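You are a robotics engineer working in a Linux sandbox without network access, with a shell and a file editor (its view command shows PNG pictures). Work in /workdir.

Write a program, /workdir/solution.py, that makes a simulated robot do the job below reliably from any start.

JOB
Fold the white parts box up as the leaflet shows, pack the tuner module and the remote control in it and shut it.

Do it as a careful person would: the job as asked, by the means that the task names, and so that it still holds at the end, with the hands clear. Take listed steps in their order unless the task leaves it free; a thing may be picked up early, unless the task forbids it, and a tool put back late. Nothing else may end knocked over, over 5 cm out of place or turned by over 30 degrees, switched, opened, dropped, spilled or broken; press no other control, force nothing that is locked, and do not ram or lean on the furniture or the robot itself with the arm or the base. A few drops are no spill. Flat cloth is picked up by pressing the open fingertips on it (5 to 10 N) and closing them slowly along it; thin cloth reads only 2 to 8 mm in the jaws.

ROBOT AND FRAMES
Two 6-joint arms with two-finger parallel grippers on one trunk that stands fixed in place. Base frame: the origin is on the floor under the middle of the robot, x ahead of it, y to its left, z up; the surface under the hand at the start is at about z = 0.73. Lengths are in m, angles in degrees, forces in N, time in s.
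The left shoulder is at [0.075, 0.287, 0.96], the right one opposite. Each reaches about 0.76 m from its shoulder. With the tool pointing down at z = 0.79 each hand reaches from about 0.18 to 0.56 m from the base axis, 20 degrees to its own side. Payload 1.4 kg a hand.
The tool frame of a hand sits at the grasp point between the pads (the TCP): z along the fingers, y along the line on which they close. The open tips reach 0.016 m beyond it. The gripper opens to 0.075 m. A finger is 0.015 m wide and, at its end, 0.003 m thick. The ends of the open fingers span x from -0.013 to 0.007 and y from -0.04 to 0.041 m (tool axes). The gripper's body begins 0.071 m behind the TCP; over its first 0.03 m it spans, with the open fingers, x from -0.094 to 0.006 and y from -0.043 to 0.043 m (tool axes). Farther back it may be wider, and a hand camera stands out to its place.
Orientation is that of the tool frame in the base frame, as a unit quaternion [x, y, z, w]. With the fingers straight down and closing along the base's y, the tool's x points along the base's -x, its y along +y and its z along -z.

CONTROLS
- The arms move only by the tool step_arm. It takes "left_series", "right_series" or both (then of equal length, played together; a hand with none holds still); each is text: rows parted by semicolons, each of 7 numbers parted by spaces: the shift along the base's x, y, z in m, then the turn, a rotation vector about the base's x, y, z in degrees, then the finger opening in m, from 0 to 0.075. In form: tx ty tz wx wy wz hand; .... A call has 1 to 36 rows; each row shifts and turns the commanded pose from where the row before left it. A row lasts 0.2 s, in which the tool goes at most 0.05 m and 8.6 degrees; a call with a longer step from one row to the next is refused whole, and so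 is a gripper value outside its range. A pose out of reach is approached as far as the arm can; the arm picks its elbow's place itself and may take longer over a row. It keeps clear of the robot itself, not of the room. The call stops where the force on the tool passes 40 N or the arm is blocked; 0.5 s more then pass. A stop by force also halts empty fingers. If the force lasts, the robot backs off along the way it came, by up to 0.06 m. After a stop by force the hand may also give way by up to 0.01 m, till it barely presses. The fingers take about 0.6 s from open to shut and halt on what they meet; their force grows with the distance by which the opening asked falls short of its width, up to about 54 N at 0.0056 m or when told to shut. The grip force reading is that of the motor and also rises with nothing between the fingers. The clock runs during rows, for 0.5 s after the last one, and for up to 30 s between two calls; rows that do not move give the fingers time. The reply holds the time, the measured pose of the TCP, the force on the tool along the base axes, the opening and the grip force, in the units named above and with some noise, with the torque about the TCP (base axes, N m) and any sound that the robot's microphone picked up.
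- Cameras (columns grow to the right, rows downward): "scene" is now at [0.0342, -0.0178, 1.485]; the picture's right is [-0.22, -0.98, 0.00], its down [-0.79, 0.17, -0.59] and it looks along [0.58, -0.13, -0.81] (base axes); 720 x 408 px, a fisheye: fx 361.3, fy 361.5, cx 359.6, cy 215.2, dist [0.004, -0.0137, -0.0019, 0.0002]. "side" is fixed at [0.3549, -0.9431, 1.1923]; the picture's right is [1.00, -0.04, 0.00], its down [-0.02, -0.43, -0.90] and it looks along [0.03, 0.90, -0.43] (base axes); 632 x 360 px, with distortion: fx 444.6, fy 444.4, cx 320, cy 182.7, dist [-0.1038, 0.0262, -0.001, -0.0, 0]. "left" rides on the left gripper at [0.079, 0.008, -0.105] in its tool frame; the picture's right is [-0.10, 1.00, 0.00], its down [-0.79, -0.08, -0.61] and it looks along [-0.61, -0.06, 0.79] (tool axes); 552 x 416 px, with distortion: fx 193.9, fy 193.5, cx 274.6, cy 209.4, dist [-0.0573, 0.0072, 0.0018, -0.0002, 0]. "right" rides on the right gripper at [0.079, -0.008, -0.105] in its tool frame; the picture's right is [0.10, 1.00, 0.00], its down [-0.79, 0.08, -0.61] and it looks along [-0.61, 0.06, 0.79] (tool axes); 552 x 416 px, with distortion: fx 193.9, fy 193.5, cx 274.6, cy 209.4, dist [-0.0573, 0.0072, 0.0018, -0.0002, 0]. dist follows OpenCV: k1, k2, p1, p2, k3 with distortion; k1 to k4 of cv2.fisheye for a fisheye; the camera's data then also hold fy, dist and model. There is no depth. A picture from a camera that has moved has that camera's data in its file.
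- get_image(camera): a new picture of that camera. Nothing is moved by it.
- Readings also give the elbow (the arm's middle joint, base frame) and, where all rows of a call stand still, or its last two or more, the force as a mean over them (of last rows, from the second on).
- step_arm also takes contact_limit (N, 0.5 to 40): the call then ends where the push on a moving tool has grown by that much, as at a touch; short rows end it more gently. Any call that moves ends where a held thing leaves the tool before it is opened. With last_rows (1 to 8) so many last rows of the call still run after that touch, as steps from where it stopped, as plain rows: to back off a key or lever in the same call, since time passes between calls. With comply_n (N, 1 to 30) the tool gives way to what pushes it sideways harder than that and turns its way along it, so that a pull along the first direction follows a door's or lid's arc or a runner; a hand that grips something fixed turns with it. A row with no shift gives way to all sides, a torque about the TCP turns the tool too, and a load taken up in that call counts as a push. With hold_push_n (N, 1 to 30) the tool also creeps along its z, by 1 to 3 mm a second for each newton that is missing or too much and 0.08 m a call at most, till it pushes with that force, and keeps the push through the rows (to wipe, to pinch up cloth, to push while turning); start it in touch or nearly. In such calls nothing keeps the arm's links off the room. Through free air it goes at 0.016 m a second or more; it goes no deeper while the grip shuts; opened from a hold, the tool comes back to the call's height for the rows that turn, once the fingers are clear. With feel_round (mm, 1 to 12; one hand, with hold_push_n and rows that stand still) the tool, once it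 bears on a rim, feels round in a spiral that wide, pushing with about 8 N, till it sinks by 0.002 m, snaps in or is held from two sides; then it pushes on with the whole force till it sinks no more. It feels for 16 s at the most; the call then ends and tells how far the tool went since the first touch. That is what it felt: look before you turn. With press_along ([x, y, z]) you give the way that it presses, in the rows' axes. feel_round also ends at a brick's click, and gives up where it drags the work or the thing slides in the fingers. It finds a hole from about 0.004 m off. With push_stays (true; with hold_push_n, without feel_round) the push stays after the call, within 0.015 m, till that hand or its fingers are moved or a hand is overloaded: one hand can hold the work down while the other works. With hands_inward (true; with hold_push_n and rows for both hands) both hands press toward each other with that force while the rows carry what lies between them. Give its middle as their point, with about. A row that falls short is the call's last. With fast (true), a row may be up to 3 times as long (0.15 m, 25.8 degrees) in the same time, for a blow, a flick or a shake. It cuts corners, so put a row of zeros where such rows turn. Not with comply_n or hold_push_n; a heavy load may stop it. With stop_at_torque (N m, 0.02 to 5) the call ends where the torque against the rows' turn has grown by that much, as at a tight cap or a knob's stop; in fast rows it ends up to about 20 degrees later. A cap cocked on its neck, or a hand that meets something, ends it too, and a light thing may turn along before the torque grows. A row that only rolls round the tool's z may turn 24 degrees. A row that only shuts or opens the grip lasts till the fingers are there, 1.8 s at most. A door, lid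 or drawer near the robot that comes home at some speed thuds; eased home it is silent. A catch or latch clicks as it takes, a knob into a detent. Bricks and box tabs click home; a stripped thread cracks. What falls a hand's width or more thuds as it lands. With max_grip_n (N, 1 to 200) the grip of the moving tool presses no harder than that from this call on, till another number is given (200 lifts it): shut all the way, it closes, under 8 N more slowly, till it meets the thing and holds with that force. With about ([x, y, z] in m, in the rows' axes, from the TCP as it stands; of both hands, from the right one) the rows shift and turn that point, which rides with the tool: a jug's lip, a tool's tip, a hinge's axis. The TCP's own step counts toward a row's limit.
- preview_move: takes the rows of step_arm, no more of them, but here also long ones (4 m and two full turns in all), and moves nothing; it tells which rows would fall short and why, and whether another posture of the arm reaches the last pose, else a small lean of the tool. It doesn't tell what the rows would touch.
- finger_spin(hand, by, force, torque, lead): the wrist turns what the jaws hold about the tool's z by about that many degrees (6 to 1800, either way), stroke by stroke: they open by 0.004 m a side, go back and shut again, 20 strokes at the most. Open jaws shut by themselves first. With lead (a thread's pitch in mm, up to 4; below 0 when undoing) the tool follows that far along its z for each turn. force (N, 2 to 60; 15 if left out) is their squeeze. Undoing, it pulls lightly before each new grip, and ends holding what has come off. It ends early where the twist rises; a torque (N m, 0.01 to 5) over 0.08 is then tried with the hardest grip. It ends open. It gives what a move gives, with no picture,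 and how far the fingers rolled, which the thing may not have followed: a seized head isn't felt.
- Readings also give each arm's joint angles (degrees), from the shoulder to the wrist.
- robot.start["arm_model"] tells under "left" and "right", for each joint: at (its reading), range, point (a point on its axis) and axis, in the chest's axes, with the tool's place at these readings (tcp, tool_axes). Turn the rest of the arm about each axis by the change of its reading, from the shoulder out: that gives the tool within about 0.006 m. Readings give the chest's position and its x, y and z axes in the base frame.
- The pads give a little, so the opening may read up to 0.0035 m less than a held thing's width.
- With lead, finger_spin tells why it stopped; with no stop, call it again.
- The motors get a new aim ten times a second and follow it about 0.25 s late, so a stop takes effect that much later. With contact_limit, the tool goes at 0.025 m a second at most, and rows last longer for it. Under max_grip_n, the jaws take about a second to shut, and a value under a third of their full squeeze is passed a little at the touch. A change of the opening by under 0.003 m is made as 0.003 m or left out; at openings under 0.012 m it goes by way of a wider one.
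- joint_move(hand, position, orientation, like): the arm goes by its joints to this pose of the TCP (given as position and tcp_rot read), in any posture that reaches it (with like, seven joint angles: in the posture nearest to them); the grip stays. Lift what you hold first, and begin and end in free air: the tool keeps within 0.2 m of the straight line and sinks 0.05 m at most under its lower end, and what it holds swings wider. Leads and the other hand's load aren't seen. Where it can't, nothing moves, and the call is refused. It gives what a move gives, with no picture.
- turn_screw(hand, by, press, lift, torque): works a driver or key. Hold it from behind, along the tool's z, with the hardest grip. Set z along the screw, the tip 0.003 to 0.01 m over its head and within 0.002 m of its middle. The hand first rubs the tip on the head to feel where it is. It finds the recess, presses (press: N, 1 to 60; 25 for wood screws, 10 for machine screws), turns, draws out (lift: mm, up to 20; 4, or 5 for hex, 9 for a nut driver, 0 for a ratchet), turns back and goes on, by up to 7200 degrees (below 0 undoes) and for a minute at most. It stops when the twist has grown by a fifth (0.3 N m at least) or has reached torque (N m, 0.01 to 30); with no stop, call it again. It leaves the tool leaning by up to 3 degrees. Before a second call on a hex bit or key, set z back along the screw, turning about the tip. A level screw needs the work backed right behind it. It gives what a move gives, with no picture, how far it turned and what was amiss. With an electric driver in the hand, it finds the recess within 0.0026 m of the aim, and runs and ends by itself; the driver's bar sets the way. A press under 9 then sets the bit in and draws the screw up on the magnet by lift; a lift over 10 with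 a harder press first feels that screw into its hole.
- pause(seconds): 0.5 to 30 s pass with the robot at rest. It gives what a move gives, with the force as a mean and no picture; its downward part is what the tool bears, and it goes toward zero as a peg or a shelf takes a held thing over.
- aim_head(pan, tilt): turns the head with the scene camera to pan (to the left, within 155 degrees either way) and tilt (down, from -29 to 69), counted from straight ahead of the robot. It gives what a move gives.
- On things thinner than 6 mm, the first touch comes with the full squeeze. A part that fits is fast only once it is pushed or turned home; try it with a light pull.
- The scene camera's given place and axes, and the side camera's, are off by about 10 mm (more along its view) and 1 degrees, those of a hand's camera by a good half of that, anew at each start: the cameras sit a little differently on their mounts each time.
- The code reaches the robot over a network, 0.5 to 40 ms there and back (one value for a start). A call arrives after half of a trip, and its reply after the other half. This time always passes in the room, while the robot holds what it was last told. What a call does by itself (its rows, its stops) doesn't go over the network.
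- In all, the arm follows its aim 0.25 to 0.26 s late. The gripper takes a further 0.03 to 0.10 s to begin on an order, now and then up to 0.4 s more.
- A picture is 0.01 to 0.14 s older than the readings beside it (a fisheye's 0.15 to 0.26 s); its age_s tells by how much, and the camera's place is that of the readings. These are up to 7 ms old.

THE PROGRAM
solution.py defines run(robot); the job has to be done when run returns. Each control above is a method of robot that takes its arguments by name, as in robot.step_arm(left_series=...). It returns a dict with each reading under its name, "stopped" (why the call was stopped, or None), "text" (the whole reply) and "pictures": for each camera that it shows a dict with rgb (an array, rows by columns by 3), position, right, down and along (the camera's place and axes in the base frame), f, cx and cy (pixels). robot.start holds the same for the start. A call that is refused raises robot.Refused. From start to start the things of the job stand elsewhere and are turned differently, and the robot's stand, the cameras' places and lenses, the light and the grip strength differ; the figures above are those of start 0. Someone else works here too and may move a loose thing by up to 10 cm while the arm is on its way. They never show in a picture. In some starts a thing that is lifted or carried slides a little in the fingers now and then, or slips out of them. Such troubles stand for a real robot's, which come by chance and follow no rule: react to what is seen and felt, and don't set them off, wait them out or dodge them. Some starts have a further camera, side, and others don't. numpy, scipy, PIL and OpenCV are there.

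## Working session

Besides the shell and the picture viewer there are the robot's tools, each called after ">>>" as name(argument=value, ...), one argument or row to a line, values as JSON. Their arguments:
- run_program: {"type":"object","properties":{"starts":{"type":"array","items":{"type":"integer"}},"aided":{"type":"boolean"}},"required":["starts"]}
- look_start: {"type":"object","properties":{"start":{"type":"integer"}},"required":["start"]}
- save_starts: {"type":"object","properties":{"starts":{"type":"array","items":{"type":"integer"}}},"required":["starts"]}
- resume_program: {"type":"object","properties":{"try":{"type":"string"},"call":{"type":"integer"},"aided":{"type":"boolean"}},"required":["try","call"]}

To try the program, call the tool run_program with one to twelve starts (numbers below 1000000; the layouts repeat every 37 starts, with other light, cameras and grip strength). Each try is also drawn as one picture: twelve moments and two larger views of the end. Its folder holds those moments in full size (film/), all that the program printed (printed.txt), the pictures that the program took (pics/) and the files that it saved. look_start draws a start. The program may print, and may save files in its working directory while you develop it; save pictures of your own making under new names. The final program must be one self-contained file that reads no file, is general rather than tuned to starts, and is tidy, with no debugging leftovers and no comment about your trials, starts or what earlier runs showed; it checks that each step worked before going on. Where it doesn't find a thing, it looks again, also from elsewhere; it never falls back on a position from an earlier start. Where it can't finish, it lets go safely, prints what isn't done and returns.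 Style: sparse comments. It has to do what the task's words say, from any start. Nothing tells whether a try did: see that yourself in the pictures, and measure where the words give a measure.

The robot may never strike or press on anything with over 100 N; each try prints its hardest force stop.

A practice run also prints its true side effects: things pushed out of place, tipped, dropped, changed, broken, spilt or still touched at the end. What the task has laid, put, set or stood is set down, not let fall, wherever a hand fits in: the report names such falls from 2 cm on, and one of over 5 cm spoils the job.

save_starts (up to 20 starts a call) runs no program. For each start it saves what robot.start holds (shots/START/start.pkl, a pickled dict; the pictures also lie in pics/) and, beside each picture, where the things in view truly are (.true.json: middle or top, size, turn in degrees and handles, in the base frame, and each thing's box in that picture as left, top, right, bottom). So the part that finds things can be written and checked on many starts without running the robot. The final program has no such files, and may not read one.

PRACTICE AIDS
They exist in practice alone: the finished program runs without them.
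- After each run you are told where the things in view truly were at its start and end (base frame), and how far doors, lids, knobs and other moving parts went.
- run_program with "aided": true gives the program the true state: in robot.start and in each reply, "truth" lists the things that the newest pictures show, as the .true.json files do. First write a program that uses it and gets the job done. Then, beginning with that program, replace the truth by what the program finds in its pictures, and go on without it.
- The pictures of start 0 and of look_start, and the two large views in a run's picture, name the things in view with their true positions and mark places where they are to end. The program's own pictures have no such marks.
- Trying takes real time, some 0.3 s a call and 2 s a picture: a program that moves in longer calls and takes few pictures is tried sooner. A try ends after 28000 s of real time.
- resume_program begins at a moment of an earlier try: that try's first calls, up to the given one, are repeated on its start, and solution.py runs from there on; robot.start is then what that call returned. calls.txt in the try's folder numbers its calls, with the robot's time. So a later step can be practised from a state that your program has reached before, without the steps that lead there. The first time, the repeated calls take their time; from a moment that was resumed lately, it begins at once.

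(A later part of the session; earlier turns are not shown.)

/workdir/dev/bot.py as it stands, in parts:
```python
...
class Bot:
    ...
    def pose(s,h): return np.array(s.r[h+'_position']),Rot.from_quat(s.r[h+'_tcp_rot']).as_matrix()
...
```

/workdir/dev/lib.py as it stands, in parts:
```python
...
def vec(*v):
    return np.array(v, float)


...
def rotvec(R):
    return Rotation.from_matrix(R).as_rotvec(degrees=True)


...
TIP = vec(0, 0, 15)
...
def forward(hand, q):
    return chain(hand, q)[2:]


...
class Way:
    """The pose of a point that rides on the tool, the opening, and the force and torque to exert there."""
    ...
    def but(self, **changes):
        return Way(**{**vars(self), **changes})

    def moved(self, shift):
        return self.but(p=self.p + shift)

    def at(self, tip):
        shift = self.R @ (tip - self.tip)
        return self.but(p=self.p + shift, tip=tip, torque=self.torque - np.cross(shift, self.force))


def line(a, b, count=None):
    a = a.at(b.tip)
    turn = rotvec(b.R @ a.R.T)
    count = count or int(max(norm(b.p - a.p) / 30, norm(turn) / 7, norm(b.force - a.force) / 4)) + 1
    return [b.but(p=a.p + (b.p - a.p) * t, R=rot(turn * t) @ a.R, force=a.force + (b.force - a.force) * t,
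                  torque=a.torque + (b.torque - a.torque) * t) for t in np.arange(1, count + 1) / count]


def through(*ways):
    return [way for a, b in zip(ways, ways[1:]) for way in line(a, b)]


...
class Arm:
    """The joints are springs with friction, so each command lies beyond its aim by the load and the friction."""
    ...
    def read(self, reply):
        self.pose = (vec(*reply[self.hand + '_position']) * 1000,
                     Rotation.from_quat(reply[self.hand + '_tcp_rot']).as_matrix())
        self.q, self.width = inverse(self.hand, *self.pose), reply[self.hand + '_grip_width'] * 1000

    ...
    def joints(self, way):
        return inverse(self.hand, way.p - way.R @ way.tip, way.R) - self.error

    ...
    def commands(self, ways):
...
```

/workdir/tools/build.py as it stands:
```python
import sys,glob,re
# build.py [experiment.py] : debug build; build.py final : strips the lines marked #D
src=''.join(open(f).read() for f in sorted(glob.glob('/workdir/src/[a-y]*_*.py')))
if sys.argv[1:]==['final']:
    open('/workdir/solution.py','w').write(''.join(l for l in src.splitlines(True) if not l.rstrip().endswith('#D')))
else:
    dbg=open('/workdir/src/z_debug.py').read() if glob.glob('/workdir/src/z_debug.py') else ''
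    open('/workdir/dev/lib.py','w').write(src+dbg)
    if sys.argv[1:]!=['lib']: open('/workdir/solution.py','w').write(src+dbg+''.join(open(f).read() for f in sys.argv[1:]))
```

```bash
cd /workdir && cat src/i_lid.py; cat /tmp/rec.py
```

```text
# ---------------------------------------------------------------- the lid

FLOOR = [(x, y, CARD) for y in (10, -10, 30, -28) for x in (0, -35, 35)]


def back_push(angle):
    """The force at the back wall's top that holds it at this angle."""
    return STIFF * 193 * (12 + 0.47 * angle) / 58


def lifting(box, key, back, lid, opening=0.0, off=0.0, load=0.0):
    """A wing between the fingers."""
    (wing, slant, side, _), box = key, box.folded({'back': back, 'lid': lid})
    k, wall, s = NAMES.index(wing), NAMES.index('back'), corner(wing)[0]
    z = box.R[k] @ (-s * cos(slant), -sin(slant), 0)
    x = box.R[k] @ (-s * sin(slant), cos(slant), 0) * side
    spot, force = box.on(k, vec(s * 117, 215 - slant / 2, CARD / 2)) - z * off, box.R[wall, :, 2] * load * back_push(back)
    torque = np.cross(box.on(wall, vec(s * 92, 129.7, 0)) - spot, force)
    return Way(spot, np.c_[x, np.cross(z, x), z], TIP, opening, force, torque)


def plan_lift(rig, box):
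    workers, card = [], box.standing(family('back'))
    for hand, *key in itertools.product(HANDS, ('right wing', 'left wing'), (15, 35, 50), (1, -1), (78, 68, 58)):
        top = key[3]
        states = [(0, 0, 30, 50), (10, top - 10), (top + 5, -5, 0, 0, 1), (36, top - 36, 30, 70)]
        option = Option(rig, hand, key, [lifting(box, key, *state) for state in states], card, (78 - top) / 30)
        option.limit(Option(rig, hand, key, [lifting(box, key, 0, 0, 30)], box.standing([key[0]])).margin)
        workers.append(option)
    return with_holder(rig, box, workers, FLOOR, box.folded({'back': 83}).standing())


def lift_lid(rig, worker, holder):
    """Works both creases of the lid by one wing, till a finger can get under it."""
    hand, key, top = worker.hand, worker.key, worker.key[3]

    def way(*state):
        return lifting(rig.box, key, *state)
    rig.park(hand)
    hold(rig, holder)
    rig.approach(hand, way(rig.box.angles['back'], rig.box.angles['lid'], 30, 70))
    first = rig.box.angles['back'], rig.box.angles['lid'], 0, 0, 0
    bent, upright, last = (10, top - 10, 0, 0, 0), (top + 5, -5, 0, 0, 1), (36, top - 36, 0, 0, 0)
    rig.go(hand, way(*first[:2], 30, 35), way(*first[:2], 30))
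    rig.play({hand: [way(*first)] * 3 + [way(*state) for state in between(first, bent, count=10)] + [way(*bent)] * 15})
    note(rig, hand, 'bent')  #D
    rig.play({hand: [way(*state) for state in between(bent, upright, count=12)]})
    note(rig, hand, 'upright')  #D
    rig.call('pause', seconds=5)
    free = way(*last[:2], 30)
    rig.play({hand: [way(*state) for state in between(upright, last, count=8)] + [free] * 3 + line(free, way(*last[:2], 30, 70), 4)})
    note(rig, hand, 'let go')  #D
    rig.belief.doubt(SLOTS['box'], (3, 3, 1.5))
    rig.belief.expect('back', top * 0.21, 4)
    rig.belief.expect('lid', top * 0.2, 7)
    rig.look(hand)
    rig.park(hand)
    release(rig, holder.hand)


def raising(box, key, back, lid, load=0.0, off=0.0, most=70):
    """Shut fingers behind the back wall's top, the hand low enough to stay under the lid."""
    lean = np.clip(120 - back - lid, 40, most)
    way = nudging(box.folded({'back': back, 'lid': lid}), 'back', key, 126, lean, 0.0, load * back_push(back), facing=-1)
    return way.moved(box.way(0, off, off / 4 + (70 - most) * 3))


def plan_raise(rig, box):
    states = [(20, 15, 0, 160, 40), (20, 15, 0, 130), (20, 15), (60, 15, 1), (90, 15, 1.4)]
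    workers = [Option(rig, hand, key, [raising(box, key, *state) for state in states], [], abs(key[0]) / 100 + abs(key[2]) / 60)
               for hand in HANDS for key in NUDGES]
    return with_holder(rig, box, workers, FLOOR, box.folded({'back': 90, 'lid': 22}).standing())


def raise_back(rig, worker, holder):
    """Holds the back wall upright till its crease has set."""
    hand, key = worker.hand, worker.key

    def way(*state):
        return raising(rig.box, key, *state)
    rig.park(hand)
    hold(rig, holder)
    rig.approach(hand, way(rig.box.angles['back'], rig.box.angles['lid'], 0, 160, 40))
    back, lid = rig.box.angles['back'], rig.box.angles['lid']
    rig.go(hand, *(way(back, lid, 0, off) for off in (130, 60, 30, 15, 6)))
    note(rig, hand, 'under')  #D
    rig.play({hand: [way(*state) for state in between((back, lid, 0), (back + 15, lid, 1), (75, lid, 1), (90, lid, 1.4), count=5)]})
    note(rig, hand, 'raised')  #D
    rig.call('pause', seconds=15)
    rig.play({hand: [way(*state) for state in between((90, lid, 1.4, 0), (48, lid, 0, 0), (48, lid, 0, 110), count=8)]})
    note(rig, hand, 'away')  #D
    rig.belief.doubt(SLOTS['box'], (3, 3, 1.5))
    rig.belief.expect('back', 46, 4)
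    rig.belief.expect('lid', lid + 5, 7)
    rig.look(hand)
    release(rig, holder.hand)


def shutting(box, key, back, lid, ahead=0.0, torque=0.0):
    """A fingertip on the lid that pushes forward with a given force, and down as hard as this torque takes."""
    lean, reach = np.interp(back + lid, (70, 125, 150), (50, 28, 18)), np.interp(lid, (25, 55), (47, 50))
    way = nudging(box.folded({'back': back, 'lid': lid}), 'lid', key, 129.7 + reach, lean, facing=-1)
    return way.but(force=box.way(0, -ahead, -max((torque / reach - ahead * cos(lid)) / max(sin(lid), 0.7), 0)))


def stopping(box, key, off=0.0, push=0.0):
    """Shut fingers at the outside of the front wall."""
    return nudging(box, 'front', key, -119, 32, 0.0, push).moved(box.way(0, -off))


def tucking(box, key, lid, flap, load=0.0, off=0.0):
    """The side of a finger against the flap's edge, pushing it toward the lid's crease."""
    box = box.folded({'back': 90, 'lid': lid, 'flap': flap})
    way = nudging(box, 'flap', key, 312, np.interp(flap, (60, 108), (0, 17)))
    push = load * STIFF * 175 * (12 + 0.47 * flap) / (133 * 49.6 * sin(flap))
    return way.but(tip=vec(-4, way.tip[1] * 3.8, -2), force=(box.point(0, 71.5, 70) - way.p) * push).moved(box.way(0, -off))


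def closing(box, key, lid, push=0.0):
    """The hand that tucked the flap, now on the lid's front."""
    return nudging(box.folded({'back': 90, 'lid': lid}), 'lid', key, 240, 20, 0.0, push)


def felt_lid(box, arm):
    """The lid's angle, from where a fingertip lies on it."""
    _, y, z = (arm.here().p - box.origin) @ box.axes
    return azimuth((z - 59.7, 71.5 - y)) + np.degrees(CARD / 2 / np.hypot(z - 59.7, 71.5 - y))


def plan_lid(rig, box):
    states = [(48, 15), (88, 35, 2, 70), (90, 58, 3, 200), (90, 78, 4, 700)]
    found = [(-np.inf, -9, None, None)]
    for hand in HANDS:
        workers = [Option(rig, hand, key, [shutting(box, key, *state) for state in states], [], abs(key[2]) / 60)
                   for key in NUDGES if key[0] == 0]
        helpers = [Option(rig, other(hand), key, [stopping(box, key), tucking(box, key, 58, 50, 0, 30),
                                                  tucking(box, key, 58, 110, 1), closing(box, key, 90, 10)], [], abs(key[2]) / 60)
                   for key in NUDGES if key[0] == 0]
        found.append(best_pair(workers, helpers))
    return max(found, key=lambda f: f[0])[1:]


def shut_lid(rig, worker, second):
    """One hand brings the lid over, close to its crease, so that the back wall is up before the wings come down.
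    The other keeps the box from sliding, and then tucks in the flap, whose spring is what holds the lid shut."""
    hand, helper, key = worker.hand, second.hand, second.key

    def entry(off):
        return shutting(rig.box, worker.key, rig.box.angles['back'], rig.box.angles['lid']).moved(rig.box.way(0, off, off / 4))
    rig.approach(helper, stopping(rig.box, key, 15).moved(Z * 50))
    rig.go(helper, stopping(rig.box, key, 10), stopping(rig.box, key, 3), stopping(rig.box, key))
    rig.approach(hand, entry(100))
    rig.go(hand, entry(40), entry(20), entry(10), entry(3))
    box, back, lid = rig.box, rig.box.angles['back'], rig.box.angles['lid']
    states = between((back, lid, 0, 0), (max(back, 70), max(lid, 27), 1, 45), (88, max(lid, 35), 1.8, 70),
                     (90, max(lid, 48), 2, 105), (90, 58, 1.8, 125), (90, 58, 0.8, 110), count=6)
    rig.play({hand: [shutting(box, worker.key, *state) for state in states],
              helper: [stopping(box, key, 0, state[2] * 0.5) for state in states]})
    note(rig, hand, 'over', fmt([felt_lid(box, rig.arms[hand])]))  #D
    rig.belief.expect('back', 62, 5)
    rig.belief.expect('lid', 40, 12)
    if felt_lid(box, rig.arms[hand]) < 45:
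        raise Trouble('the wings did not go into the box')
    flap = box.angles['flap']
    rig.go(helper, stopping(box, key, 8), stopping(box, key, 55).moved(Z * 15), tucking(box, key, 58, flap, 0, 35),
           tucking(box, key, 58, flap, 0, 15), tucking(box, key, 58, flap, 0, 5))
    note(rig, helper, 'ready')  #D
    states = [(58, flap, 0), (58, flap + 12, 0.7), (58, 85, 1), (57, 110, 1.15), (58, 110, 1.15)]
    for a, b in zip(states, states[1:]):
        rig.play({helper: [tucking(box, key, *state) for state in between(a, b, count=6)],
                  hand: [shutting(box, worker.key, 90, lid, 0.8 + 2 * load, 110 + 70 * load)
                         for lid, _, load in between(a, b, count=6)]})
        note(rig, helper, fmt(b)); note(rig, hand, '')  #D
    for state in (64, 3.7, 350), (70, 4, 500), (76, 4, 650):
        rig.play({hand: line(rig.arms[hand].way, shutting(box, worker.key, 90, *state), 5)})
        note(rig, hand, fmt(state), fmt([felt_lid(box, rig.arms[hand])])); note(rig, helper, '')  #D
    free = tucking(box, key, 58, 110, 0, 20).moved(Z * 5)
    rig.play({helper: line(rig.arms[helper].way, free, 6),
              hand: line(rig.arms[hand].way, shutting(box, worker.key, 90, 80, 1.5, 220), 6)})
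    note(rig, hand, 'tucked', fmt([felt_lid(box, rig.arms[hand])]))  #D
    rig.belief.expect('flap', 62, 8)
    if felt_lid(box, rig.arms[hand]) < 75:
        raise Trouble('the flap did not go into the box')
    rig.go(helper, free.moved(box.way(0, -10, 50)), closing(box, key, 65), closing(box, key, 74))
    rig.play({helper: [closing(box, key, lid) for lid in np.linspace(76, 90, 8)],
              hand: line(rig.arms[hand].way, shutting(box, worker.key, 90, 88, 2, 200), 8)})
    for push in (1, 2, 3, 4.5, 6, 8):
        if felt_lid(box, rig.arms[helper]) < 90.5:
            rig.go(helper, closing(box, key, 92, push))
    note(rig, helper, 'shut', fmt([felt_lid(box, rig.arms[helper])]))  #D
    rig.call('pause', seconds=15)
    release(rig, hand)
    release(rig, helper)
    note(rig, helper, 'both off')  #D
    for name, angle, sigma in (('back', 88, 2), ('lid', 88, 10), ('flap', 86, 2), ('right back ear', 92, 2), ('left back ear', 92, 2)):
        rig.belief.expect(name, angle, sigma)
    rig.park(hand)
    rig.park(helper)
    rig.call('pause', seconds=5)
    rig.look(helper)
import sys,json,glob,os
sys.path.insert(0,'/workdir/dev')
from lib import *
def pic(run,n):
    f=glob.glob(f'/workdir/runs/{run}/pics/{n}.png')[0]; d=json.load(open(f[:-4]+'.json')); d['rgb']=cv2.imread(f)[...,::-1]; return d
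def qof(hand,cam):
    s=1 if hand=='left' else -1
    M=Camera.square([(-0.0975*s,0.9952,0),(-0.787,-0.077*s,-0.6121),(-0.6092,-0.0598*s,0.7908)]); R=cam.R@M.T
    return inverse(hand,cam.p-R@vec(79.4,s*7.8,-104.9),R)
def rebuild(run,names,pose,angles):
    B=Belief({h:fit_mount(pic(run,'000_'+h),h) for h in HANDS}); B.x[18:21]=pose; B.table=(290,655)
    B.P[18:21,18:21]=np.diag([15,15,4.])**2
    for n,a in angles.items(): B.expect(n,a,4)
    shots=[]
    for n in names:
        h=n.split('_')[1]; cam=Camera(pic(run,n)); q=qof(h,cam); balls=np.delete(arm_balls(h,q,75),np.s_[BARE:len(HAND)],0)
        shots.append((h,cam,q,balls))
    return B,shots
if __name__=='__main__':
  ang={'left side':87,'right side':87,'left front ear':86,'right front ear':86,'left back ear':95,'right back ear':95}
  for run,names in (('079_start183',('271_right','274_right','283_right')),('079_start181',('256_right','259_right','268_right'))):
    B,shots=rebuild(run,names,(380,30,8),ang)
    B.update(*shots[0],ANYWHERE+list(FAR),least=0.3); print(B.share,B.x[18:21])
    for s in shots[:2]*2: B.update(*s,FAR,least=0.3); print(B.share,B.x[18:21],B.x[6:12])
    class R: belief=B
    expect_fold(R,'top',17,12)
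    pickle.dump((B,shots[2]),open(f'/tmp/{run}.pkl','wb'))
    B.update(*shots[2],least=0.58); A=B.shape().angles; print(B.share,A['top'],A['inner'])
    cv2.imwrite(f'view/{run[-3:]}.png',overlay(B.camera(*shots[2][:3]),B.shape(),shots[2][3]))
  cv2.imwrite('view/a.png',np.hstack([cv2.imread('view/183.png'),cv2.imread('view/181.png')]))
```

```bash
cd /workdir && for s in 222 229 226; do echo == $s; awk '$2>470 && $2<760 {printf "%s:%s(%.1f) ", $1, substr($4,1,4), $2-p} {p=$2}' runs/089_start$s/calls.txt | fold -w 220; echo; done; ls runs/089_start229/pics | tr '\n' ' '
```

```text
== 222
237:step(1.3) 238:join(0.7) 239:get_(0.0) 240:step(0.8) 241:step(2.1) 242:step(1.5) 243:step(7.8) 244:step(2.1) 245:step(1.5) 246:join(0.7) 247:get_(0.0) 248:step(3.7) 249:step(3.6) 250:join(0.7) 251:get_(0.0) 252:step(2
.6) 253:step(2.3) 254:join(0.7) 255:get_(0.0) 256:step(1.2) 257:step(1.0) 258:step(1.9) 259:join(0.7) 260:step(1.9) 261:join(0.8) 262:step(2.7) 263:step(1.8) 264:aim_(1.0) 265:paus(1.0) 266:get_(0.0) 267:step(5.4) 268:st
ep(4.6) 269:join(0.7) 270:get_(0.0) 271:step(3.1) 272:step(2.3) 273:join(0.7) 274:get_(0.0) 275:step(1.3) 276:step(0.7) 277:step(8.3) 278:step(3.3) 279:step(1.3) 280:step(2.4) 281:step(2.4) 282:step(2.4) 283:step(1.9) 28
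4:step(0.9) 285:step(2.0) 286:step(2.3) 287:step(2.3) 288:step(6.5) 289:join(0.7) 290:get_(0.0) 291:step(1.2) 292:join(0.7) 293:get_(0.0) 294:step(1.2) 295:step(2.1) 296:step(4.8) 297:step(1.5) 298:join(0.7) 299:get_(0.0
) 300:step(1.4) 301:join(0.7) 302:get_(0.0) 303:step(0.8) 304:step(2.1) 305:step(4.7) 306:step(1.5) 307:join(0.8) 308:get_(0.0) 309:step(1.3) 310:join(0.8) 311:get_(0.0) 312:step(0.7) 313:step(2.1) 314:step(6.0) 315:step
(1.7) 316:join(0.7) 317:get_(0.0) 318:step(6.8) 319:step(4.6) 320:join(0.7) 321:get_(0.0) 322:step(2.6) 323:step(4.5) 324:join(0.7) 325:get_(0.0) 326:step(4.4) 327:paus(7.5) 328:step(3.6) 329:join(0.7) 330:get_(0.0) 331:
step(4.9) 332:step(2.3) 333:join(0.7) 334:get_(0.0) 335:step(2.6) 336:join(0.7) 337:join(0.7) 338:step(3.6) 339:step(1.7) 340:aim_(1.0) 341:paus(1.0) 342:get_(0.0) 343:step(2.5) 344:step(4.3) 345:join(0.7) 346:get_(0.0) 
347:step(1.4) 348:join(0.8) 349:get_(0.0) 350:step(0.7) 351:step(2.2) 352:step(5.0) 353:step(1.5) 354:join(0.7) 355:get_(0.0) 356:step(1.3) 357:join(0.7) 358:get_(0.0) 359:step(0.8) 360:step(2.1) 361:step(4.7) 362:step(1
.5) 363:join(0.7) 364:get_(0.0) 365:step(1.4) 366:join(0.7) 367:get_(0.0) 368:step(0.8) 369:step(2.1) 370:step(6.0) 371:step(1.7) 372:join(0.7) 373:get_(0.0) 374:step(5.8) 375:step(5.4) 376:join(0.7) 377:get_(0.0) 378:st
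ep(2.6) 379:step(4.4) 380:join(0.7) 381:get_(0.0) 382:step(4.4) 383:paus(7.5) 384:step(3.5) 385:join(0.7) 386:get_(0.0) 387:step(4.6) 388:step(2.4) 389:join(0.7) 390:get_(0.0) 391:step(5.6) 392:step(1.5) 393:join(0.7) 39
4:get_(0.0) 
== 229
237:step(2.1) 238:step(1.3) 239:step(7.8) 240:step(7.7) 241:step(1.7) 242:step(1.5) 243:join(0.7) 244:get_(0.0) 245:step(1.4) 246:join(0.7) 247:get_(0.0) 248:step(0.8) 249:step(2.1) 250:step(1.3) 251:step(7.8) 252:step(2
.3) 253:step(1.6) 254:join(0.7) 255:get_(0.0) 256:step(4.2) 257:step(3.0) 258:join(0.7) 259:get_(0.0) 260:step(2.6) 261:step(2.3) 262:join(0.8) 263:get_(0.0) 264:step(1.2) 265:step(1.0) 266:step(1.9) 267:join(0.7) 268:st
ep(1.9) 269:join(0.8) 270:step(2.7) 271:step(1.8) 272:aim_(1.0) 273:paus(1.1) 274:get_(0.0) 275:step(5.8) 276:step(6.8) 277:join(0.7) 278:get_(0.0) 279:step(2.8) 280:step(2.4) 281:join(0.7) 282:get_(0.0) 283:step(1.3) 28
4:step(1.0) 285:step(1.9) 286:join(0.7) 287:step(2.0) 288:join(0.8) 289:step(6.6) 290:step(1.7) 291:aim_(1.0) 292:paus(1.1) 293:get_(0.0) 294:step(6.0) 295:step(3.8) 296:join(0.8) 297:get_(0.0) 298:step(3.0) 299:step(2.3
) 300:join(0.7) 301:get_(0.0) 302:step(1.3) 303:step(0.8) 304:step(7.8) 305:step(3.3) 306:step(1.3) 307:step(2.5) 308:step(2.4) 309:step(1.5) 310:step(1.0) 311:step(1.9) 312:step(2.1) 313:step(2.3) 314:step(11.3) 315:joi
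n(0.7) 316:get_(0.0) 317:step(1.2) 318:join(0.7) 319:get_(0.0) 320:step(1.2) 321:step(2.2) 322:step(4.9) 323:step(1.5) 324:join(0.8) 325:get_(0.0) 326:step(1.8) 327:join(0.7) 328:get_(0.0) 329:step(0.9) 330:step(2.1) 331
:step(6.1) 332:step(1.8) 333:join(0.7) 334:get_(0.0) 335:step(6.1) 336:step(4.2) 337:join(0.7) 338:get_(0.0) 339:step(2.6) 340:step(4.6) 341:join(0.7) 342:get_(0.0) 343:step(4.8) 344:paus(7.5) 345:step(3.5) 346:join(0.7)
 347:get_(0.0) 348:step(4.5) 349:step(2.4) 350:join(0.7) 351:get_(0.0) 352:step(4.2) 353:step(4.6) 354:join(0.7) 355:get_(0.0) 356:step(1.2) 357:join(0.7) 358:get_(0.0) 359:step(0.8) 360:step(2.2) 361:step(5.0) 362:step(
1.5) 363:join(0.7) 364:get_(0.0) 365:step(1.4) 366:join(0.7) 367:get_(0.0) 368:step(0.8) 369:step(2.1) 370:step(4.5) 371:step(1.6) 372:join(0.7) 373:get_(0.0) 374:step(1.3) 375:join(0.8) 376:get_(0.0) 377:step(0.7) 378:s
tep(2.2) 379:step(6.1) 380:step(1.8) 381:join(0.7) 382:get_(0.0) 383:step(6.3) 
== 226
236:join(0.8) 237:get_(0.0) 238:step(0.7) 239:step(2.1) 240:step(1.4) 241:step(7.7) 242:step(7.8) 243:step(1.5) 244:step(1.5) 245:join(0.7) 246:get_(0.0) 247:step(1.4) 248:join(0.8) 249:get_(0.0) 250:step(0.7) 251:step(2
.2) 252:step(1.3) 253:step(7.8) 254:step(7.7) 255:step(1.5) 256:step(1.5) 257:join(0.8) 258:get_(0.0) 259:step(1.3) 260:join(0.7) 261:get_(0.0) 262:step(0.8) 263:step(2.1) 264:step(1.3) 265:step(7.8) 266:step(7.8) 267:st
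ep(1.5) 268:step(1.5) 269:join(0.7) 270:get_(0.0) 271:step(1.4) 272:join(0.7) 273:get_(0.0) 274:step(0.8) 275:step(2.1) 276:step(1.3) 277:step(7.8) 278:step(5.4) 279:step(1.5) 280:join(0.7) 281:get_(0.0) 282:step(1.3) 28
3:join(0.8) 284:get_(0.0) 285:step(0.7) 286:step(2.2) 287:step(1.4) 288:step(3.4) 289:step(1.3) 290:step(2.1) 291:join(0.8) 292:get_(0.0) 293:step(3.8) 294:step(3.5) 295:join(0.8) 296:get_(0.0) 297:step(2.6) 298:step(2.3
) 299:join(0.8) 300:get_(0.0) 301:step(1.2) 302:step(0.9) 303:step(7.8) 304:step(3.3) 305:step(1.4) 306:step(2.4) 307:step(2.4) 308:step(1.9) 309:step(1.3) 310:step(1.3) 311:step(1.1) 312:step(1.9) 313:step(2.5) 314:step
(2.4) 315:step(8.1) 316:join(0.8) 317:get_(0.0) 318:step(1.2) 319:join(0.7) 320:get_(0.0) 321:step(0.8) 322:step(2.1) 323:step(4.8) 324:step(1.5) 325:join(0.7) 326:get_(0.0) 327:step(1.3) 328:join(0.8) 329:get_(0.0) 330:
step(0.7) 331:step(2.2) 332:step(4.7) 333:step(1.5) 334:join(0.8) 335:get_(0.0) 336:step(1.4) 337:join(0.7) 338:get_(0.0) 339:step(1.0) 340:step(2.1) 341:step(5.9) 342:step(1.8) 343:join(0.7) 344:get_(0.0) 345:step(6.3) 
346:step(4.6) 347:join(0.8) 348:get_(0.0) 349:step(2.6) 350:step(4.5) 351:join(0.8) 352:get_(0.0) 353:step(4.4) 354:paus(7.5) 355:step(3.5) 356:join(0.7) 357:get_(0.0) 358:step(5.0) 359:step(2.3) 360:join(0.7) 361:get_(0
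.0) 362:step(4.7) 363:step(3.3) 364:join(0.7) 365:get_(0.0) 366:step(1.2) 367:join(0.7) 368:get_(0.0) 369:step(0.8) 370:step(2.2) 371:step(4.9) 372:step(1.5) 373:join(0.8) 374:get_(0.0) 375:step(1.5) 376:join(0.7) 377:ge
t_(0.1) 378:step(0.8) 379:step(2.1) 380:step(4.7) 381:step(1.5) 382:join(0.8) 383:get_(0.0) 384:step(1.4) 385:join(0.7) 386:get_(0.0) 387:step(0.8) 388:step(2.3) 
000_left.json 000_left.png 000_right.json 000_right.png 000_scene.json 000_scene.png 000_side.json 000_side.png 005_scene.json 005_scene.png 008_left.json 008_left.png 009_right.json 009_right.png 013_right.json 013_right.png 016_right.json 016_right.png 024_right.json 024_right.png 027_right.json 027_right.png 035_right.json 035_right.png 038_right.json 038_right.png 046_right.json 046_right.png 049_right.json 049_right.png 057_right.json 057_right.png 062_left.json 062_left.png 067_right.json 067_right.png 077_right.json 077_right.png 082_left.json 082_left.png 086_left.json 086_left.png 089_left.json 089_left.png 096_left.json 096_left.png 099_left.json 099_left.png 106_left.json 106_left.png 110_left.json 110_left.png 117_left.json 117_left.png 120_left.json 120_left.png 127_left.json 127_left.png 132_right.json 132_right.png 137_left.json 137_left.png 158_left.json 158_left.png 162_right.json 162_right.png 166_right.json 166_right.png 170_left.json 170_left.png 180_left.json 180_left.png 187_left.json 187_left.png 191_right.json 191_right.png 202_scene.json 202_scene.png 206_left.json 206_left.png 210_right.json 210_right.png 220_right.json 220_right.png 229_right.json 229_right.png 233_left.json 233_left.png 242_left.json 242_left.png 249_left.json 249_left.png 253_right.json 253_right.png 262_right.json 262_right.png 270_left.json 270_left.png 273_left.json 273_left.png 283_left.json 283_left.png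 286_left.json 286_left.png 294_left.json 294_left.png 299_right.json 299_right.png 303_left.json 303_left.png 314_scene.json 314_scene.png 318_right.json 318_right.png 322_left.json 322_left.png 334_scene.json 334_scene.png 338_right.json 338_right.png 342_left.json 342_left.png 358_right.json 358_right.png 361_right.json 361_right.png 368_right.json 368_right.png 371_right.json 371_right.png 377_right.json 377_right.png 381_left.json 381_left.png 386_right.json 386_right.png 391_right.json 391_right.png 395_left.json 395_left.png 399_right.json 399_right.png 403_right.json 403_right.png 409_right.json 409_right.png 412_right.json 412_right.png 418_right.json 418_right.png 421_right.json 421_right.png 427_right.json 427_right.png 432_left.json 432_left.png 436_right.json 436_right.png 441_right.json 441_right.png 445_left.json 445_left.png 450_right.json 450_right.png 453_right.json 453_right.png 459_right.json 459_right.png 462_right.json 462_right.png 468_right.json 468_right.png 472_left.json 472_left.png 477_right.json 477_right.png 484_right.json 484_right.png 489_left.json 489_left.png 494_right.json 494_right.png 500_right.json 500_right.png 501_scene.json 501_scene.png 506_left.json 506_left.png 509_left.json 509_left.png 513_left.json 513_left.png 516_scene.json 516_scene.png 519_left.json 519_left.png 526_right.json 526_right.png 529_right.json 529_right.png 533_right.json 533_right.png 536_scene.json 536_scene.png 539_right.json 539_right.png 546_left.json 546_left.png 550_right.json 550_right.png 551_scene.json 551_scene.png 574_left.json 574_left.png 575_scene.json 575_scene.png 
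```

```bash
cd /workdir && cmp solution.py /tmp/solution_089.py && cat > solution.py <<'E'
import numpy as np
def show(r, tag):
    T = {t['name'] if 'name' in t else str(t): t for t in r.get('truth', [])} if isinstance(r.get('truth'), list) else {}
    print(tag, r['stopped'] if 'stopped' in r else '', 'L', r['left_position'], r['left_tcp_rot'], 'F', r['left_force'], 'g', r['left_grip_width'], 'R F', r['right_force'])
    return T
def run(robot):
    show(robot.start, 'start')
    r = robot.get_image(camera='left')
    for t in r.get('truth', []):
        if any(w in str(t) for w in ("inner wall", "wall top", "'white parts box'")): print(t)
    robot.get_image(camera='side')
    for k in range(7):
        r = robot.step_arm(left_series='0 -0.003 0 0 0 0 0')
        show(r, k)
        if r['stopped']: break
    r = robot.get_image(camera='left')
    for t in r.get('truth', []):
        if any(w in str(t) for w in ("inner wall", "wall top", "'white parts box'")): print(t)
    robot.get_image(camera='side')
E
```

```text
(no output)
```

>>> resume_program(
  try="089_start229",
  call=264,
  aided=true,
)

```text
start 229: the program ran to its end; ended at 531 s after 11 calls; force stops 1, the hardest at 40 N; side effects: parts box is still touched; picture: runs/090_start229/film.png
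truly, at the start (base frame, m): white parts box middle [0.389, 0.016, 0.731], turned 176.0 degrees; tuner module middle [0.52, 0.301, 0.738], turned 4.0 degrees; white parts box inside top [0.389, 0.014, 0.733], turned 176.0 degrees; remote control middle [0.381, -0.438, 0.738], turned 114.0 degrees; green magnet ring middle [0.288, -0.586, 0.745], turned -78.0 degrees; spacer ring middle [0.388, -0.585, 0.745], turned -90.0 degrees; white parts box right front ear middle [0.271, 0.122, 0.731], turned to -0.0 degrees (shut 90.0, open 0.0); white parts box front wall middle [0.396, 0.116, 0.731], turned to -0.0 degrees (shut 90.0, open 0.0); blue magnet ring middle [0.288, -0.652, 0.745], turned -78.0 degrees; white parts box wall top middle [0.398, 0.149, 0.731], turned to -0.0 degrees (shut 90.0, open 0.0); white parts box right side middle [0.263, 0.025, 0.731], turned to -0.0 degrees (shut 90.0, open 0.0); red magnet ring middle [0.383, -0.65, 0.745], turned -105.0 degrees; white parts box inner wall middle [0.401, 0.181, 0.731], turned to -0.0 degrees (shut 90.0, open 0.0); ring board middle [0.338, -0.685, 0.737], turned -90.0 degrees; spacer ring middle [0.293, -0.719, 0.745], turned -90.0 degrees; green magnet ring middle [0.383, -0.718, 0.745], turned -105.0 degrees
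truly, at the end (base frame, m): white parts box middle [0.387, 0.019, 0.731], turned 176.0 degrees; tuner module middle [0.52, 0.301, 0.738], turned 4.0 degrees; white parts box inside top [0.386, 0.017, 0.733], turned 176.0 degrees; remote control middle [0.381, -0.438, 0.738], turned 114.0 degrees; white parts box back wall middle [0.38, -0.081, 0.731], turned to 0.1 degrees (shut 90.0, open 0.0); white parts box inner wall middle [0.398, 0.183, 0.738], turned to 4.7 degrees (shut 90.0, open 0.0); white parts box right back ear middle [0.313, -0.041, 0.762], turned to 96.0 degrees (shut 90.0, open 0.0); white parts box left back ear middle [0.45, -0.05, 0.761], turned to 95.9 degrees (shut 90.0, open 0.0); white parts box wall top middle [0.396, 0.152, 0.732], turned to 6.6 degrees (shut 90.0, open 0.0); white parts box right side middle [0.289, 0.026, 0.761], turned to 86.7 degrees (shut 90.0, open 0.0); white parts box front wall middle [0.393, 0.12, 0.732], turned to 0.0 degrees (shut 90.0, open 0.0); white parts box left side middle [0.484, 0.013, 0.761], turned to 88.1 degrees (shut 90.0, open 0.0); white parts box lid middle [0.373, -0.177, 0.732], turned to -0.0 degrees (shut 90.0, open 0.0); white parts box right front ear middle [0.323, 0.095, 0.762], turned to 84.5 degrees (shut 90.0, open 0.0); white parts box left front ear middle [0.459, 0.085, 0.761], turned to 85.9 degrees (shut 90.0, open 0.0); white parts box right lid wing middle [0.259, -0.172, 0.732], turned to 0.0 degrees (shut 90.0, open 0.0)
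truly, parts that move: white parts box right front ear turns from 90 (shut) to 0 (open) degrees: -0 at the start, -20.9 to 143.4 on the way, 84.5 at the end; white parts box front wall turns from 90 (shut) to 0 (open) degrees: -0 at the start, -0.2 to 0.9 on the way, 0 at the end; white parts box wall top turns from 90 (shut) to 0 (open) degrees: -0 at the start, -0.1 to 23.1 on the way, 6.6 at the end; white parts box right side turns from 90 (shut) to 0 (open) degrees: -0 at the start, -0 to 145.4 on the way, 86.7 at the end; white parts box inner wall turns from 90 (shut) to 0 (open) degrees: -0 at the start, -0 to 18.1 on the way, 4.7 at the end; white parts box lid flap turns from 90 (shut) to 0 (open) degrees: -0 at the start, -0 to -0 on the way, 0 at the end; white parts box right lid wing turns from 90 (shut) to 0 (open) degrees: 0 at the start, 0 to 0 on the way, 0 at the end; white parts box lid turns from 90 (shut) to 0 (open) degrees: -0 at the start, -0.2 to 0.2 on the way, -0 at the end
start None L [0.3991, 0.2376, 0.7432] [0.038, 0.94, -0.34, -0.002] F [1.8, 3.9, 4.1] g 0.0 R F [-1.2, 0.2, 20.1]
{'name': 'white parts box', 'centre': [0.387, 0.019, 0.731], 'size': [0.193, 0.143, 0.003], 'yaw': 176.0, 'tilt': 0, 'foot_top_z': [0.73, 0.733]}
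{'name': 'white parts box inner wall', 'centre': [0.398, 0.183, 0.738], 'handles': [[0.399, 0.203, 0.742]], 'moves': 'turns', 'axis': [1.0, -0.07, 0.0], 'pivot': [0.396, 0.155, 0.732], 'now': 4.7, 'shut_open': [90.0, 0.0]}
{'name': 'white parts box wall top', 'centre': [0.396, 0.152, 0.732], 'moves': 'turns', 'axis': [1.0, -0.07, 0.0], 'pivot': [0.395, 0.148, 0.732], 'now': 6.6, 'shut_open': [90.0, 0.0]}
0 None L [0.3991, 0.2363, 0.7433] [0.036, 0.94, -0.34, -0.003] F [0.8, 3.5, 3.0] g 0.0 R F [-0.5, 1.0, 20.5]
1 None L [0.3995, 0.2356, 0.7433] [0.033, 0.94, -0.34, -0.004] F [3.6, 4.1, 2.8] g 0.0 R F [-0.5, 0.0, 20.4]
2 None L [0.3994, 0.2347, 0.7432] [0.03, 0.94, -0.339, -0.003] F [3.0, 5.8, 2.8] g 0.0 R F [-0.5, -0.3, 19.4]
3 None L [0.3997, 0.2332, 0.7433] [0.027, 0.94, -0.339, -0.004] F [2.8, 6.6, 3.6] g 0.0 R F [-0.8, 0.2, 20.9]
4 None L [0.4003, 0.2314, 0.7433] [0.027, 0.941, -0.336, -0.003] F [3.9, 8.0, 2.6] g 0.0 R F [0.3, -0.5, 20.3]
5 None L [0.4005, 0.2294, 0.7434] [0.028, 0.942, -0.335, -0.003] F [3.9, 7.2, 3.1] g 0.0 R F [0.0, 0.1, 20.5]
6 None L [0.4008, 0.2281, 0.7433] [0.026, 0.942, -0.334, -0.003] F [4.6, 9.8, 4.5] g 0.0 R F [-0.8, 0.1, 19.9]
{'name': 'white parts box', 'centre': [0.387, 0.019, 0.731], 'size': [0.193, 0.143, 0.003], 'yaw': 176.0, 'tilt': 0, 'foot_top_z': [0.73, 0.733]}
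{'name': 'white parts box inner wall', 'centre': [0.398, 0.183, 0.738], 'handles': [[0.399, 0.203, 0.742]], 'moves': 'turns', 'axis': [1.0, -0.07, 0.0], 'pivot': [0.396, 0.155, 0.732], 'now': 4.7, 'shut_open': [90.0, 0.0]}
{'name': 'white parts box wall top', 'centre': [0.396, 0.152, 0.732], 'moves': 'turns', 'axis': [1.0, -0.07, 0.0], 'pivot': [0.395, 0.148, 0.732], 'now': 6.6, 'shut_open': [90.0, 0.0]}
```

```bash
cd /workdir && cat > solution.py <<'E'
def show(r, tag):
    print(tag, r['stopped'], 'L', r['left_position'], 'F', r['left_force'])
def run(robot):
    show(robot.step_arm(left_series='-0.0015 -0.021 0 0 0 0 0'), 'one row')
    r = robot.get_image(camera='left')
    print([(t['name'][16:], t['now']) for t in r.get('truth', []) if 'now' in t and 'wall' in t['name']])
E
```

```text
(no output)
```

>>> resume_program(
  try="089_start229",
  call=264,
  aided=true,
)

```text
start 229: the program ran to its end; ended at 527 s after 2 calls; force stops 0; side effects: parts box is still touched; picture: runs/091_start229/film.png
truly, at the start (base frame, m): white parts box middle [0.389, 0.016, 0.731], turned 176.0 degrees; tuner module middle [0.52, 0.301, 0.738], turned 4.0 degrees; white parts box inside top [0.389, 0.014, 0.733], turned 176.0 degrees; remote control middle [0.381, -0.438, 0.738], turned 114.0 degrees; green magnet ring middle [0.288, -0.586, 0.745], turned -78.0 degrees; spacer ring middle [0.388, -0.585, 0.745], turned -90.0 degrees; white parts box right front ear middle [0.271, 0.122, 0.731], turned to -0.0 degrees (shut 90.0, open 0.0); white parts box front wall middle [0.396, 0.116, 0.731], turned to -0.0 degrees (shut 90.0, open 0.0); blue magnet ring middle [0.288, -0.652, 0.745], turned -78.0 degrees; white parts box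 wall top middle [0.398, 0.149, 0.731], turned to -0.0 degrees (shut 90.0, open 0.0); white parts box right side middle [0.263, 0.025, 0.731], turned to -0.0 degrees (shut 90.0, open 0.0); red magnet ring middle [0.383, -0.65, 0.745], turned -105.0 degrees; white parts box inner wall middle [0.401, 0.181, 0.731], turned to -0.0 degrees (shut 90.0, open 0.0); ring board middle [0.338, -0.685, 0.737], turned -90.0 degrees; spacer ring middle [0.293, -0.719, 0.745], turned -90.0 degrees; green magnet ring middle [0.383, -0.718, 0.745], turned -105.0 degrees
truly, at the end (base frame, m): white parts box middle [0.387, 0.019, 0.731], turned 176.0 degrees; tuner module middle [0.52, 0.301, 0.738], turned 4.0 degrees; white parts box inside top [0.386, 0.017, 0.733], turned 176.0 degrees; remote control middle [0.381, -0.438, 0.738], turned 114.0 degrees; white parts box inner wall middle [0.398, 0.183, 0.738], turned to 4.7 degrees (shut 90.0, open 0.0); white parts box back wall middle [0.38, -0.081, 0.731], turned to 0.1 degrees (shut 90.0, open 0.0); white parts box right back ear middle [0.313, -0.041, 0.762], turned to 96.0 degrees (shut 90.0, open 0.0); white parts box left back ear middle [0.45, -0.051, 0.761], turned to 95.9 degrees (shut 90.0, open 0.0); white parts box wall top middle [0.396, 0.152, 0.732], turned to 6.6 degrees (shut 90.0, open 0.0); white parts box right side middle [0.289, 0.026, 0.761], turned to 86.7 degrees (shut 90.0, open 0.0); white parts box front wall middle [0.393, 0.12, 0.732], turned to 0.0 degrees (shut 90.0, open 0.0); white parts box left side middle [0.484, 0.013, 0.761], turned to 88.1 degrees (shut 90.0, open 0.0); white parts box lid middle [0.373, -0.177, 0.732], turned to -0.0 degrees (shut 90.0, open 0.0); white parts box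 right front ear middle [0.323, 0.095, 0.762], turned to 84.5 degrees (shut 90.0, open 0.0); white parts box left front ear middle [0.459, 0.085, 0.761], turned to 85.9 degrees (shut 90.0, open 0.0); white parts box right lid wing middle [0.259, -0.172, 0.732], turned to 0.0 degrees (shut 90.0, open 0.0)
truly, parts that move: white parts box right front ear turns from 90 (shut) to 0 (open) degrees: -0 at the start, -0 to 84.5 on the way, 84.5 at the end; white parts box front wall turns from 90 (shut) to 0 (open) degrees: -0 at the start, -0 to -0 on the way, 0 at the end; white parts box wall top turns from 90 (shut) to 0 (open) degrees: -0 at the start, -0 to 6.6 on the way, 6.6 at the end; white parts box right side turns from 90 (shut) to 0 (open) degrees: -0 at the start, -0 to 86.7 on the way, 86.7 at the end; white parts box inner wall turns from 90 (shut) to 0 (open) degrees: -0 at the start, -0 to 4.7 on the way, 4.7 at the end; white parts box back wall turns from 90 (shut) to 0 (open) degrees: 0.1 at the start, 0.1 to 0.1 on the way, 0.1 at the end; white parts box right back ear turns from 90 (shut) to 0 (open) degrees: 96 at the start, 96 to 96 on the way, 96 at the end; white parts box left back ear turns from 90 (shut) to 0 (open) degrees: 95.9 at the start, 95.9 to 95.9 on the way, 95.9 at the end
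one row None L [0.401, 0.2277, 0.7437] F [5.7, 8.2, 4.4]
[('inner wall', 4.7), ('back wall', 0.1), ('wall top', 6.6), ('front wall', 0.0)]
```

```bash
cd /workdir && cp /tmp/solution_089.py solution.py && cat src/d_rig.py | sed -n 1,132p
```

```text
# ---------------------------------------------------------------- moving

LOOKOUT = vec(-10, -23, 100, 78, 86, -9)


class Way:
    """The pose of a point that rides on the tool, the opening, and the force and torque to exert there."""

    def __init__(self, p, R, tip=ZERO, opening=OPEN, force=ZERO, torque=ZERO):
        self.p, self.R, self.tip, self.opening, self.force, self.torque = p, R, tip, opening, force, torque

    def but(self, **changes):
        return Way(**{**vars(self), **changes})

    def moved(self, shift):
        return self.but(p=self.p + shift)

    def at(self, tip):
        shift = self.R @ (tip - self.tip)
        return self.but(p=self.p + shift, tip=tip, torque=self.torque - np.cross(shift, self.force))


def line(a, b, count=None):
    a = a.at(b.tip)
    turn = rotvec(b.R @ a.R.T)
    count = count or int(max(norm(b.p - a.p) / 30, norm(turn) / 7, norm(b.force - a.force) / 4)) + 1
    return [b.but(p=a.p + (b.p - a.p) * t, R=rot(turn * t) @ a.R, force=a.force + (b.force - a.force) * t,
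                  torque=a.torque + (b.torque - a.torque) * t) for t in np.arange(1, count + 1) / count]


def through(*ways):
    return [way for a, b in zip(ways, ways[1:]) for way in line(a, b)]


def raised(hand, q, height):
    """The posture with the wrist lifted till the hand is above this height."""
    q, pitch = q.copy(), q[1:4].sum()
    for _ in range(12):
        points, axes, p, R = chain(hand, q)
        balls = hand_balls(p, R, OPEN)
        short = np.clip(height - (balls[:, 2] - balls[:, 3]).min(), 0, 40)
        if short < 1:
            break
        moves = np.radians(np.cross(axes[1], points[3] - points[1:3]))
        step = np.linalg.solve([moves @ np.cross(axes[1], Z), moves[:, 2]], [0, short])
        q[1:3] += step if q[2] + step[1] > 30 else (short / moves[0, 2], 0)
        q[3] = np.clip(pitch - q[1] - q[2], LOW[3] + 4, HIGH[3] - 4)
    return q


class Arm:
    """The joints are springs with friction, so each command lies beyond its aim by the load and the friction."""

    def __init__(self, hand, belief, reply):
        self.hand, self.belief = hand, belief
        self.read(reply)
        self.command, self.way = self.pose, Way(*self.pose)
        self.park = inverse(hand, vec(300, 340 if hand == 'left' else -340, 940), DOWN)

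    def read(self, reply):
        self.pose = (vec(*reply[self.hand + '_position']) * 1000,
                     Rotation.from_quat(reply[self.hand + '_tcp_rot']).as_matrix())
        self.q, self.width = inverse(self.hand, *self.pose), reply[self.hand + '_grip_width'] * 1000

    @property
    def error(self):
        return self.belief.x[SLOTS[self.hand]]

    def here(self):
        return Way(*forward(self.hand, self.q + self.error), opening=self.way.opening).at(self.way.tip)

    def balls(self):
        return arm_balls(self.hand, self.q + self.error, self.width)

    def joints(self, way):
        return inverse(self.hand, way.p - way.R @ way.tip, way.R) - self.error

    def strain(self, q, way):
        if not (way.force.any() or way.torque.any()):
            return 0
        return jacobian(self.hand, q, way.tip).T @ np.r_[way.force, way.torque] / STIFFNESS

    def commands(self, ways):
        last, drag = self.q, np.clip((inverse(self.hand, *self.command) - self.q) / FRICTION, -1, 1)
        for way in ways:
            q = np.clip(self.joints(way), LOW, HIGH)
            p, R = forward(self.hand, q + self.error)
            if norm(p + R @ way.tip - way.p) > 20:
                raise Trouble(f'the {self.hand} hand does not reach its aim')
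            last, drag = q, np.clip(drag + (q - last) / 0.1, -1, 1)
            yield forward(self.hand, np.clip(q + FRICTION * drag + self.strain(q, way), LOW + 0.5, HIGH - 0.5))

    def route(self, goal, height, swing):
        """Up, across by the joints with the shoulder swung so far outward, and down."""
        first, last = self.q + self.error, self.joints(goal) + self.error
        a, b = raised(self.hand, first, height), raised(self.hand, last, height)
        stops = [a, *(np.r_[min(q[0], max(a[0], b[0]) - swing), q[1:]] for q in (a, b)), b]
        across = [raised(self.hand, q, height) for u, v in zip(stops, stops[1:])
                  for q in np.linspace(u, v, int(abs(v - u).max() / 3) + 2)[1:]]
        ways = [self.here().at(ZERO)]
        for k, q in enumerate([*np.linspace(first, a, 8), *across, *np.linspace(b, last, 8)]):
            way = Way(*forward(self.hand, q), opening=self.way.opening if k < 8 else goal.opening)
            if norm(way.p - ways[-1].p) > 24 or norm(rotvec(way.R @ ways[-1].R.T)) > 4.5:
                ways.append(way)
        return ways[1:] + [goal]


class Rig:
    def __init__(self, robot):
        self.robot, self.reply, self.heard = robot, robot.start, ''
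        self.table, self.carrying, self.failed = None, None, set()
        self.belief = Belief({hand: fit_mount(robot.start['pictures'][hand], hand) for hand in HANDS})
        self.arms = {hand: Arm(hand, self.belief, robot.start) for hand in HANDS}

    @property
    def box(self):
        return self.belief.shape()

    def call(self, control, **arguments):
        try:
            reply = getattr(self.robot, control)(**arguments)
        except self.robot.Refused as refusal:
            raise Trouble(f'{control} was refused: {refusal}') from None
        if 'left_position' in reply:
            self.reply = reply
            self.heard += ''.join(re.findall('heard:.*', reply['text']))
            for arm in self.arms.values():
                arm.read(reply)
        return reply
```

```bash
cd /workdir && python tools/build.py lib >/dev/null; cmp solution.py /tmp/solution_089.py; grep -n "^FRICTION\|^STIFFNESS\|^TIP\|^TABLE" src/*.py; cat > /tmp/e1.py <<'E'
import sys; sys.path.insert(0,'/workdir/dev')
from lib import *
class B: x=np.zeros(60)
r={'left_position':[0.3991,0.2376,0.7432],'left_tcp_rot':[0.038,0.94,-0.34,-0.002],'left_grip_width':0.0}
arm=Arm('left',B,r); print('q',arm.q.round(1))
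y=vec(-0.07,-0.9976,0)
tip=TIP+(6,1.5,0)
w=Way(*arm.pose,opening=0.0).at(tip).but(force=-Z*1.5)
w0=w.moved(-y*8+Z*10); wa=w0.moved(-y*7+Z*50)
arm.q=arm.joints(wa); arm.command=forward('left',arm.q)
cs=list(arm.commands(through(wa,w0,w))); arm.command=cs[-1]; arm.read(r)
print('offset',(cs[-1][0]-arm.pose[0]).round(1), rotvec(cs[-1][1]@arm.pose[1].T).round(1))
for n in (1,4):
  last=arm.command
  for c in arm.commands(line(w,w.moved(y*21),n)):
    print(n,(c[0]-last[0]).round(1),rotvec(c[1]@last[1].T).round(1)); last=c
E
python /tmp/e1.py
```

```text
src/a_arm.py:21:TABLE = 730.0
src/a_arm.py:70:STIFFNESS = np.radians(vec(80, 80, 80, 10, 10, 10)) * 1000
src/a_arm.py:71:FRICTION = vec(0.27, 0.78, 0.5, 0.33, 0.43, 0.42)
src/a_arm.py:74:TIP = vec(0, 0, 15)
q [ -5.9  50.7  99.2  37.2  50.8 -13.1]
offset [-5.4 -1.1 -8.9] [ 0.4  0.9 -0.2]
1 [  4.2 -20.4   8.5] [ 0.1 -1.5  0. ]
4 [ 5.4 -3.5  7.6] [ 0.6 -1.5 -0. ]
4 [-0.3 -6.1  0.6] [-0.4 -0.   0. ]
4 [-0.4 -5.5  0.2] [-0.1  0.   0. ]
4 [-0.5 -5.2  0. ] [-0.  0.  0.]
```

```bash
cd /workdir && cat > solution.py <<'E'
def show(r, tag):
    print(tag, r['stopped'], 'L', r['left_position'], 'F', r['left_force'])
def run(robot):
    show(robot.step_arm(left_series='0.0042 -0.0204 0.0085 0.1 -1.5 0 0'), 'one row')
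    r = robot.get_image(camera='left')
    r = robot.get_image(camera='side')
E
```

```text
(no output)
```

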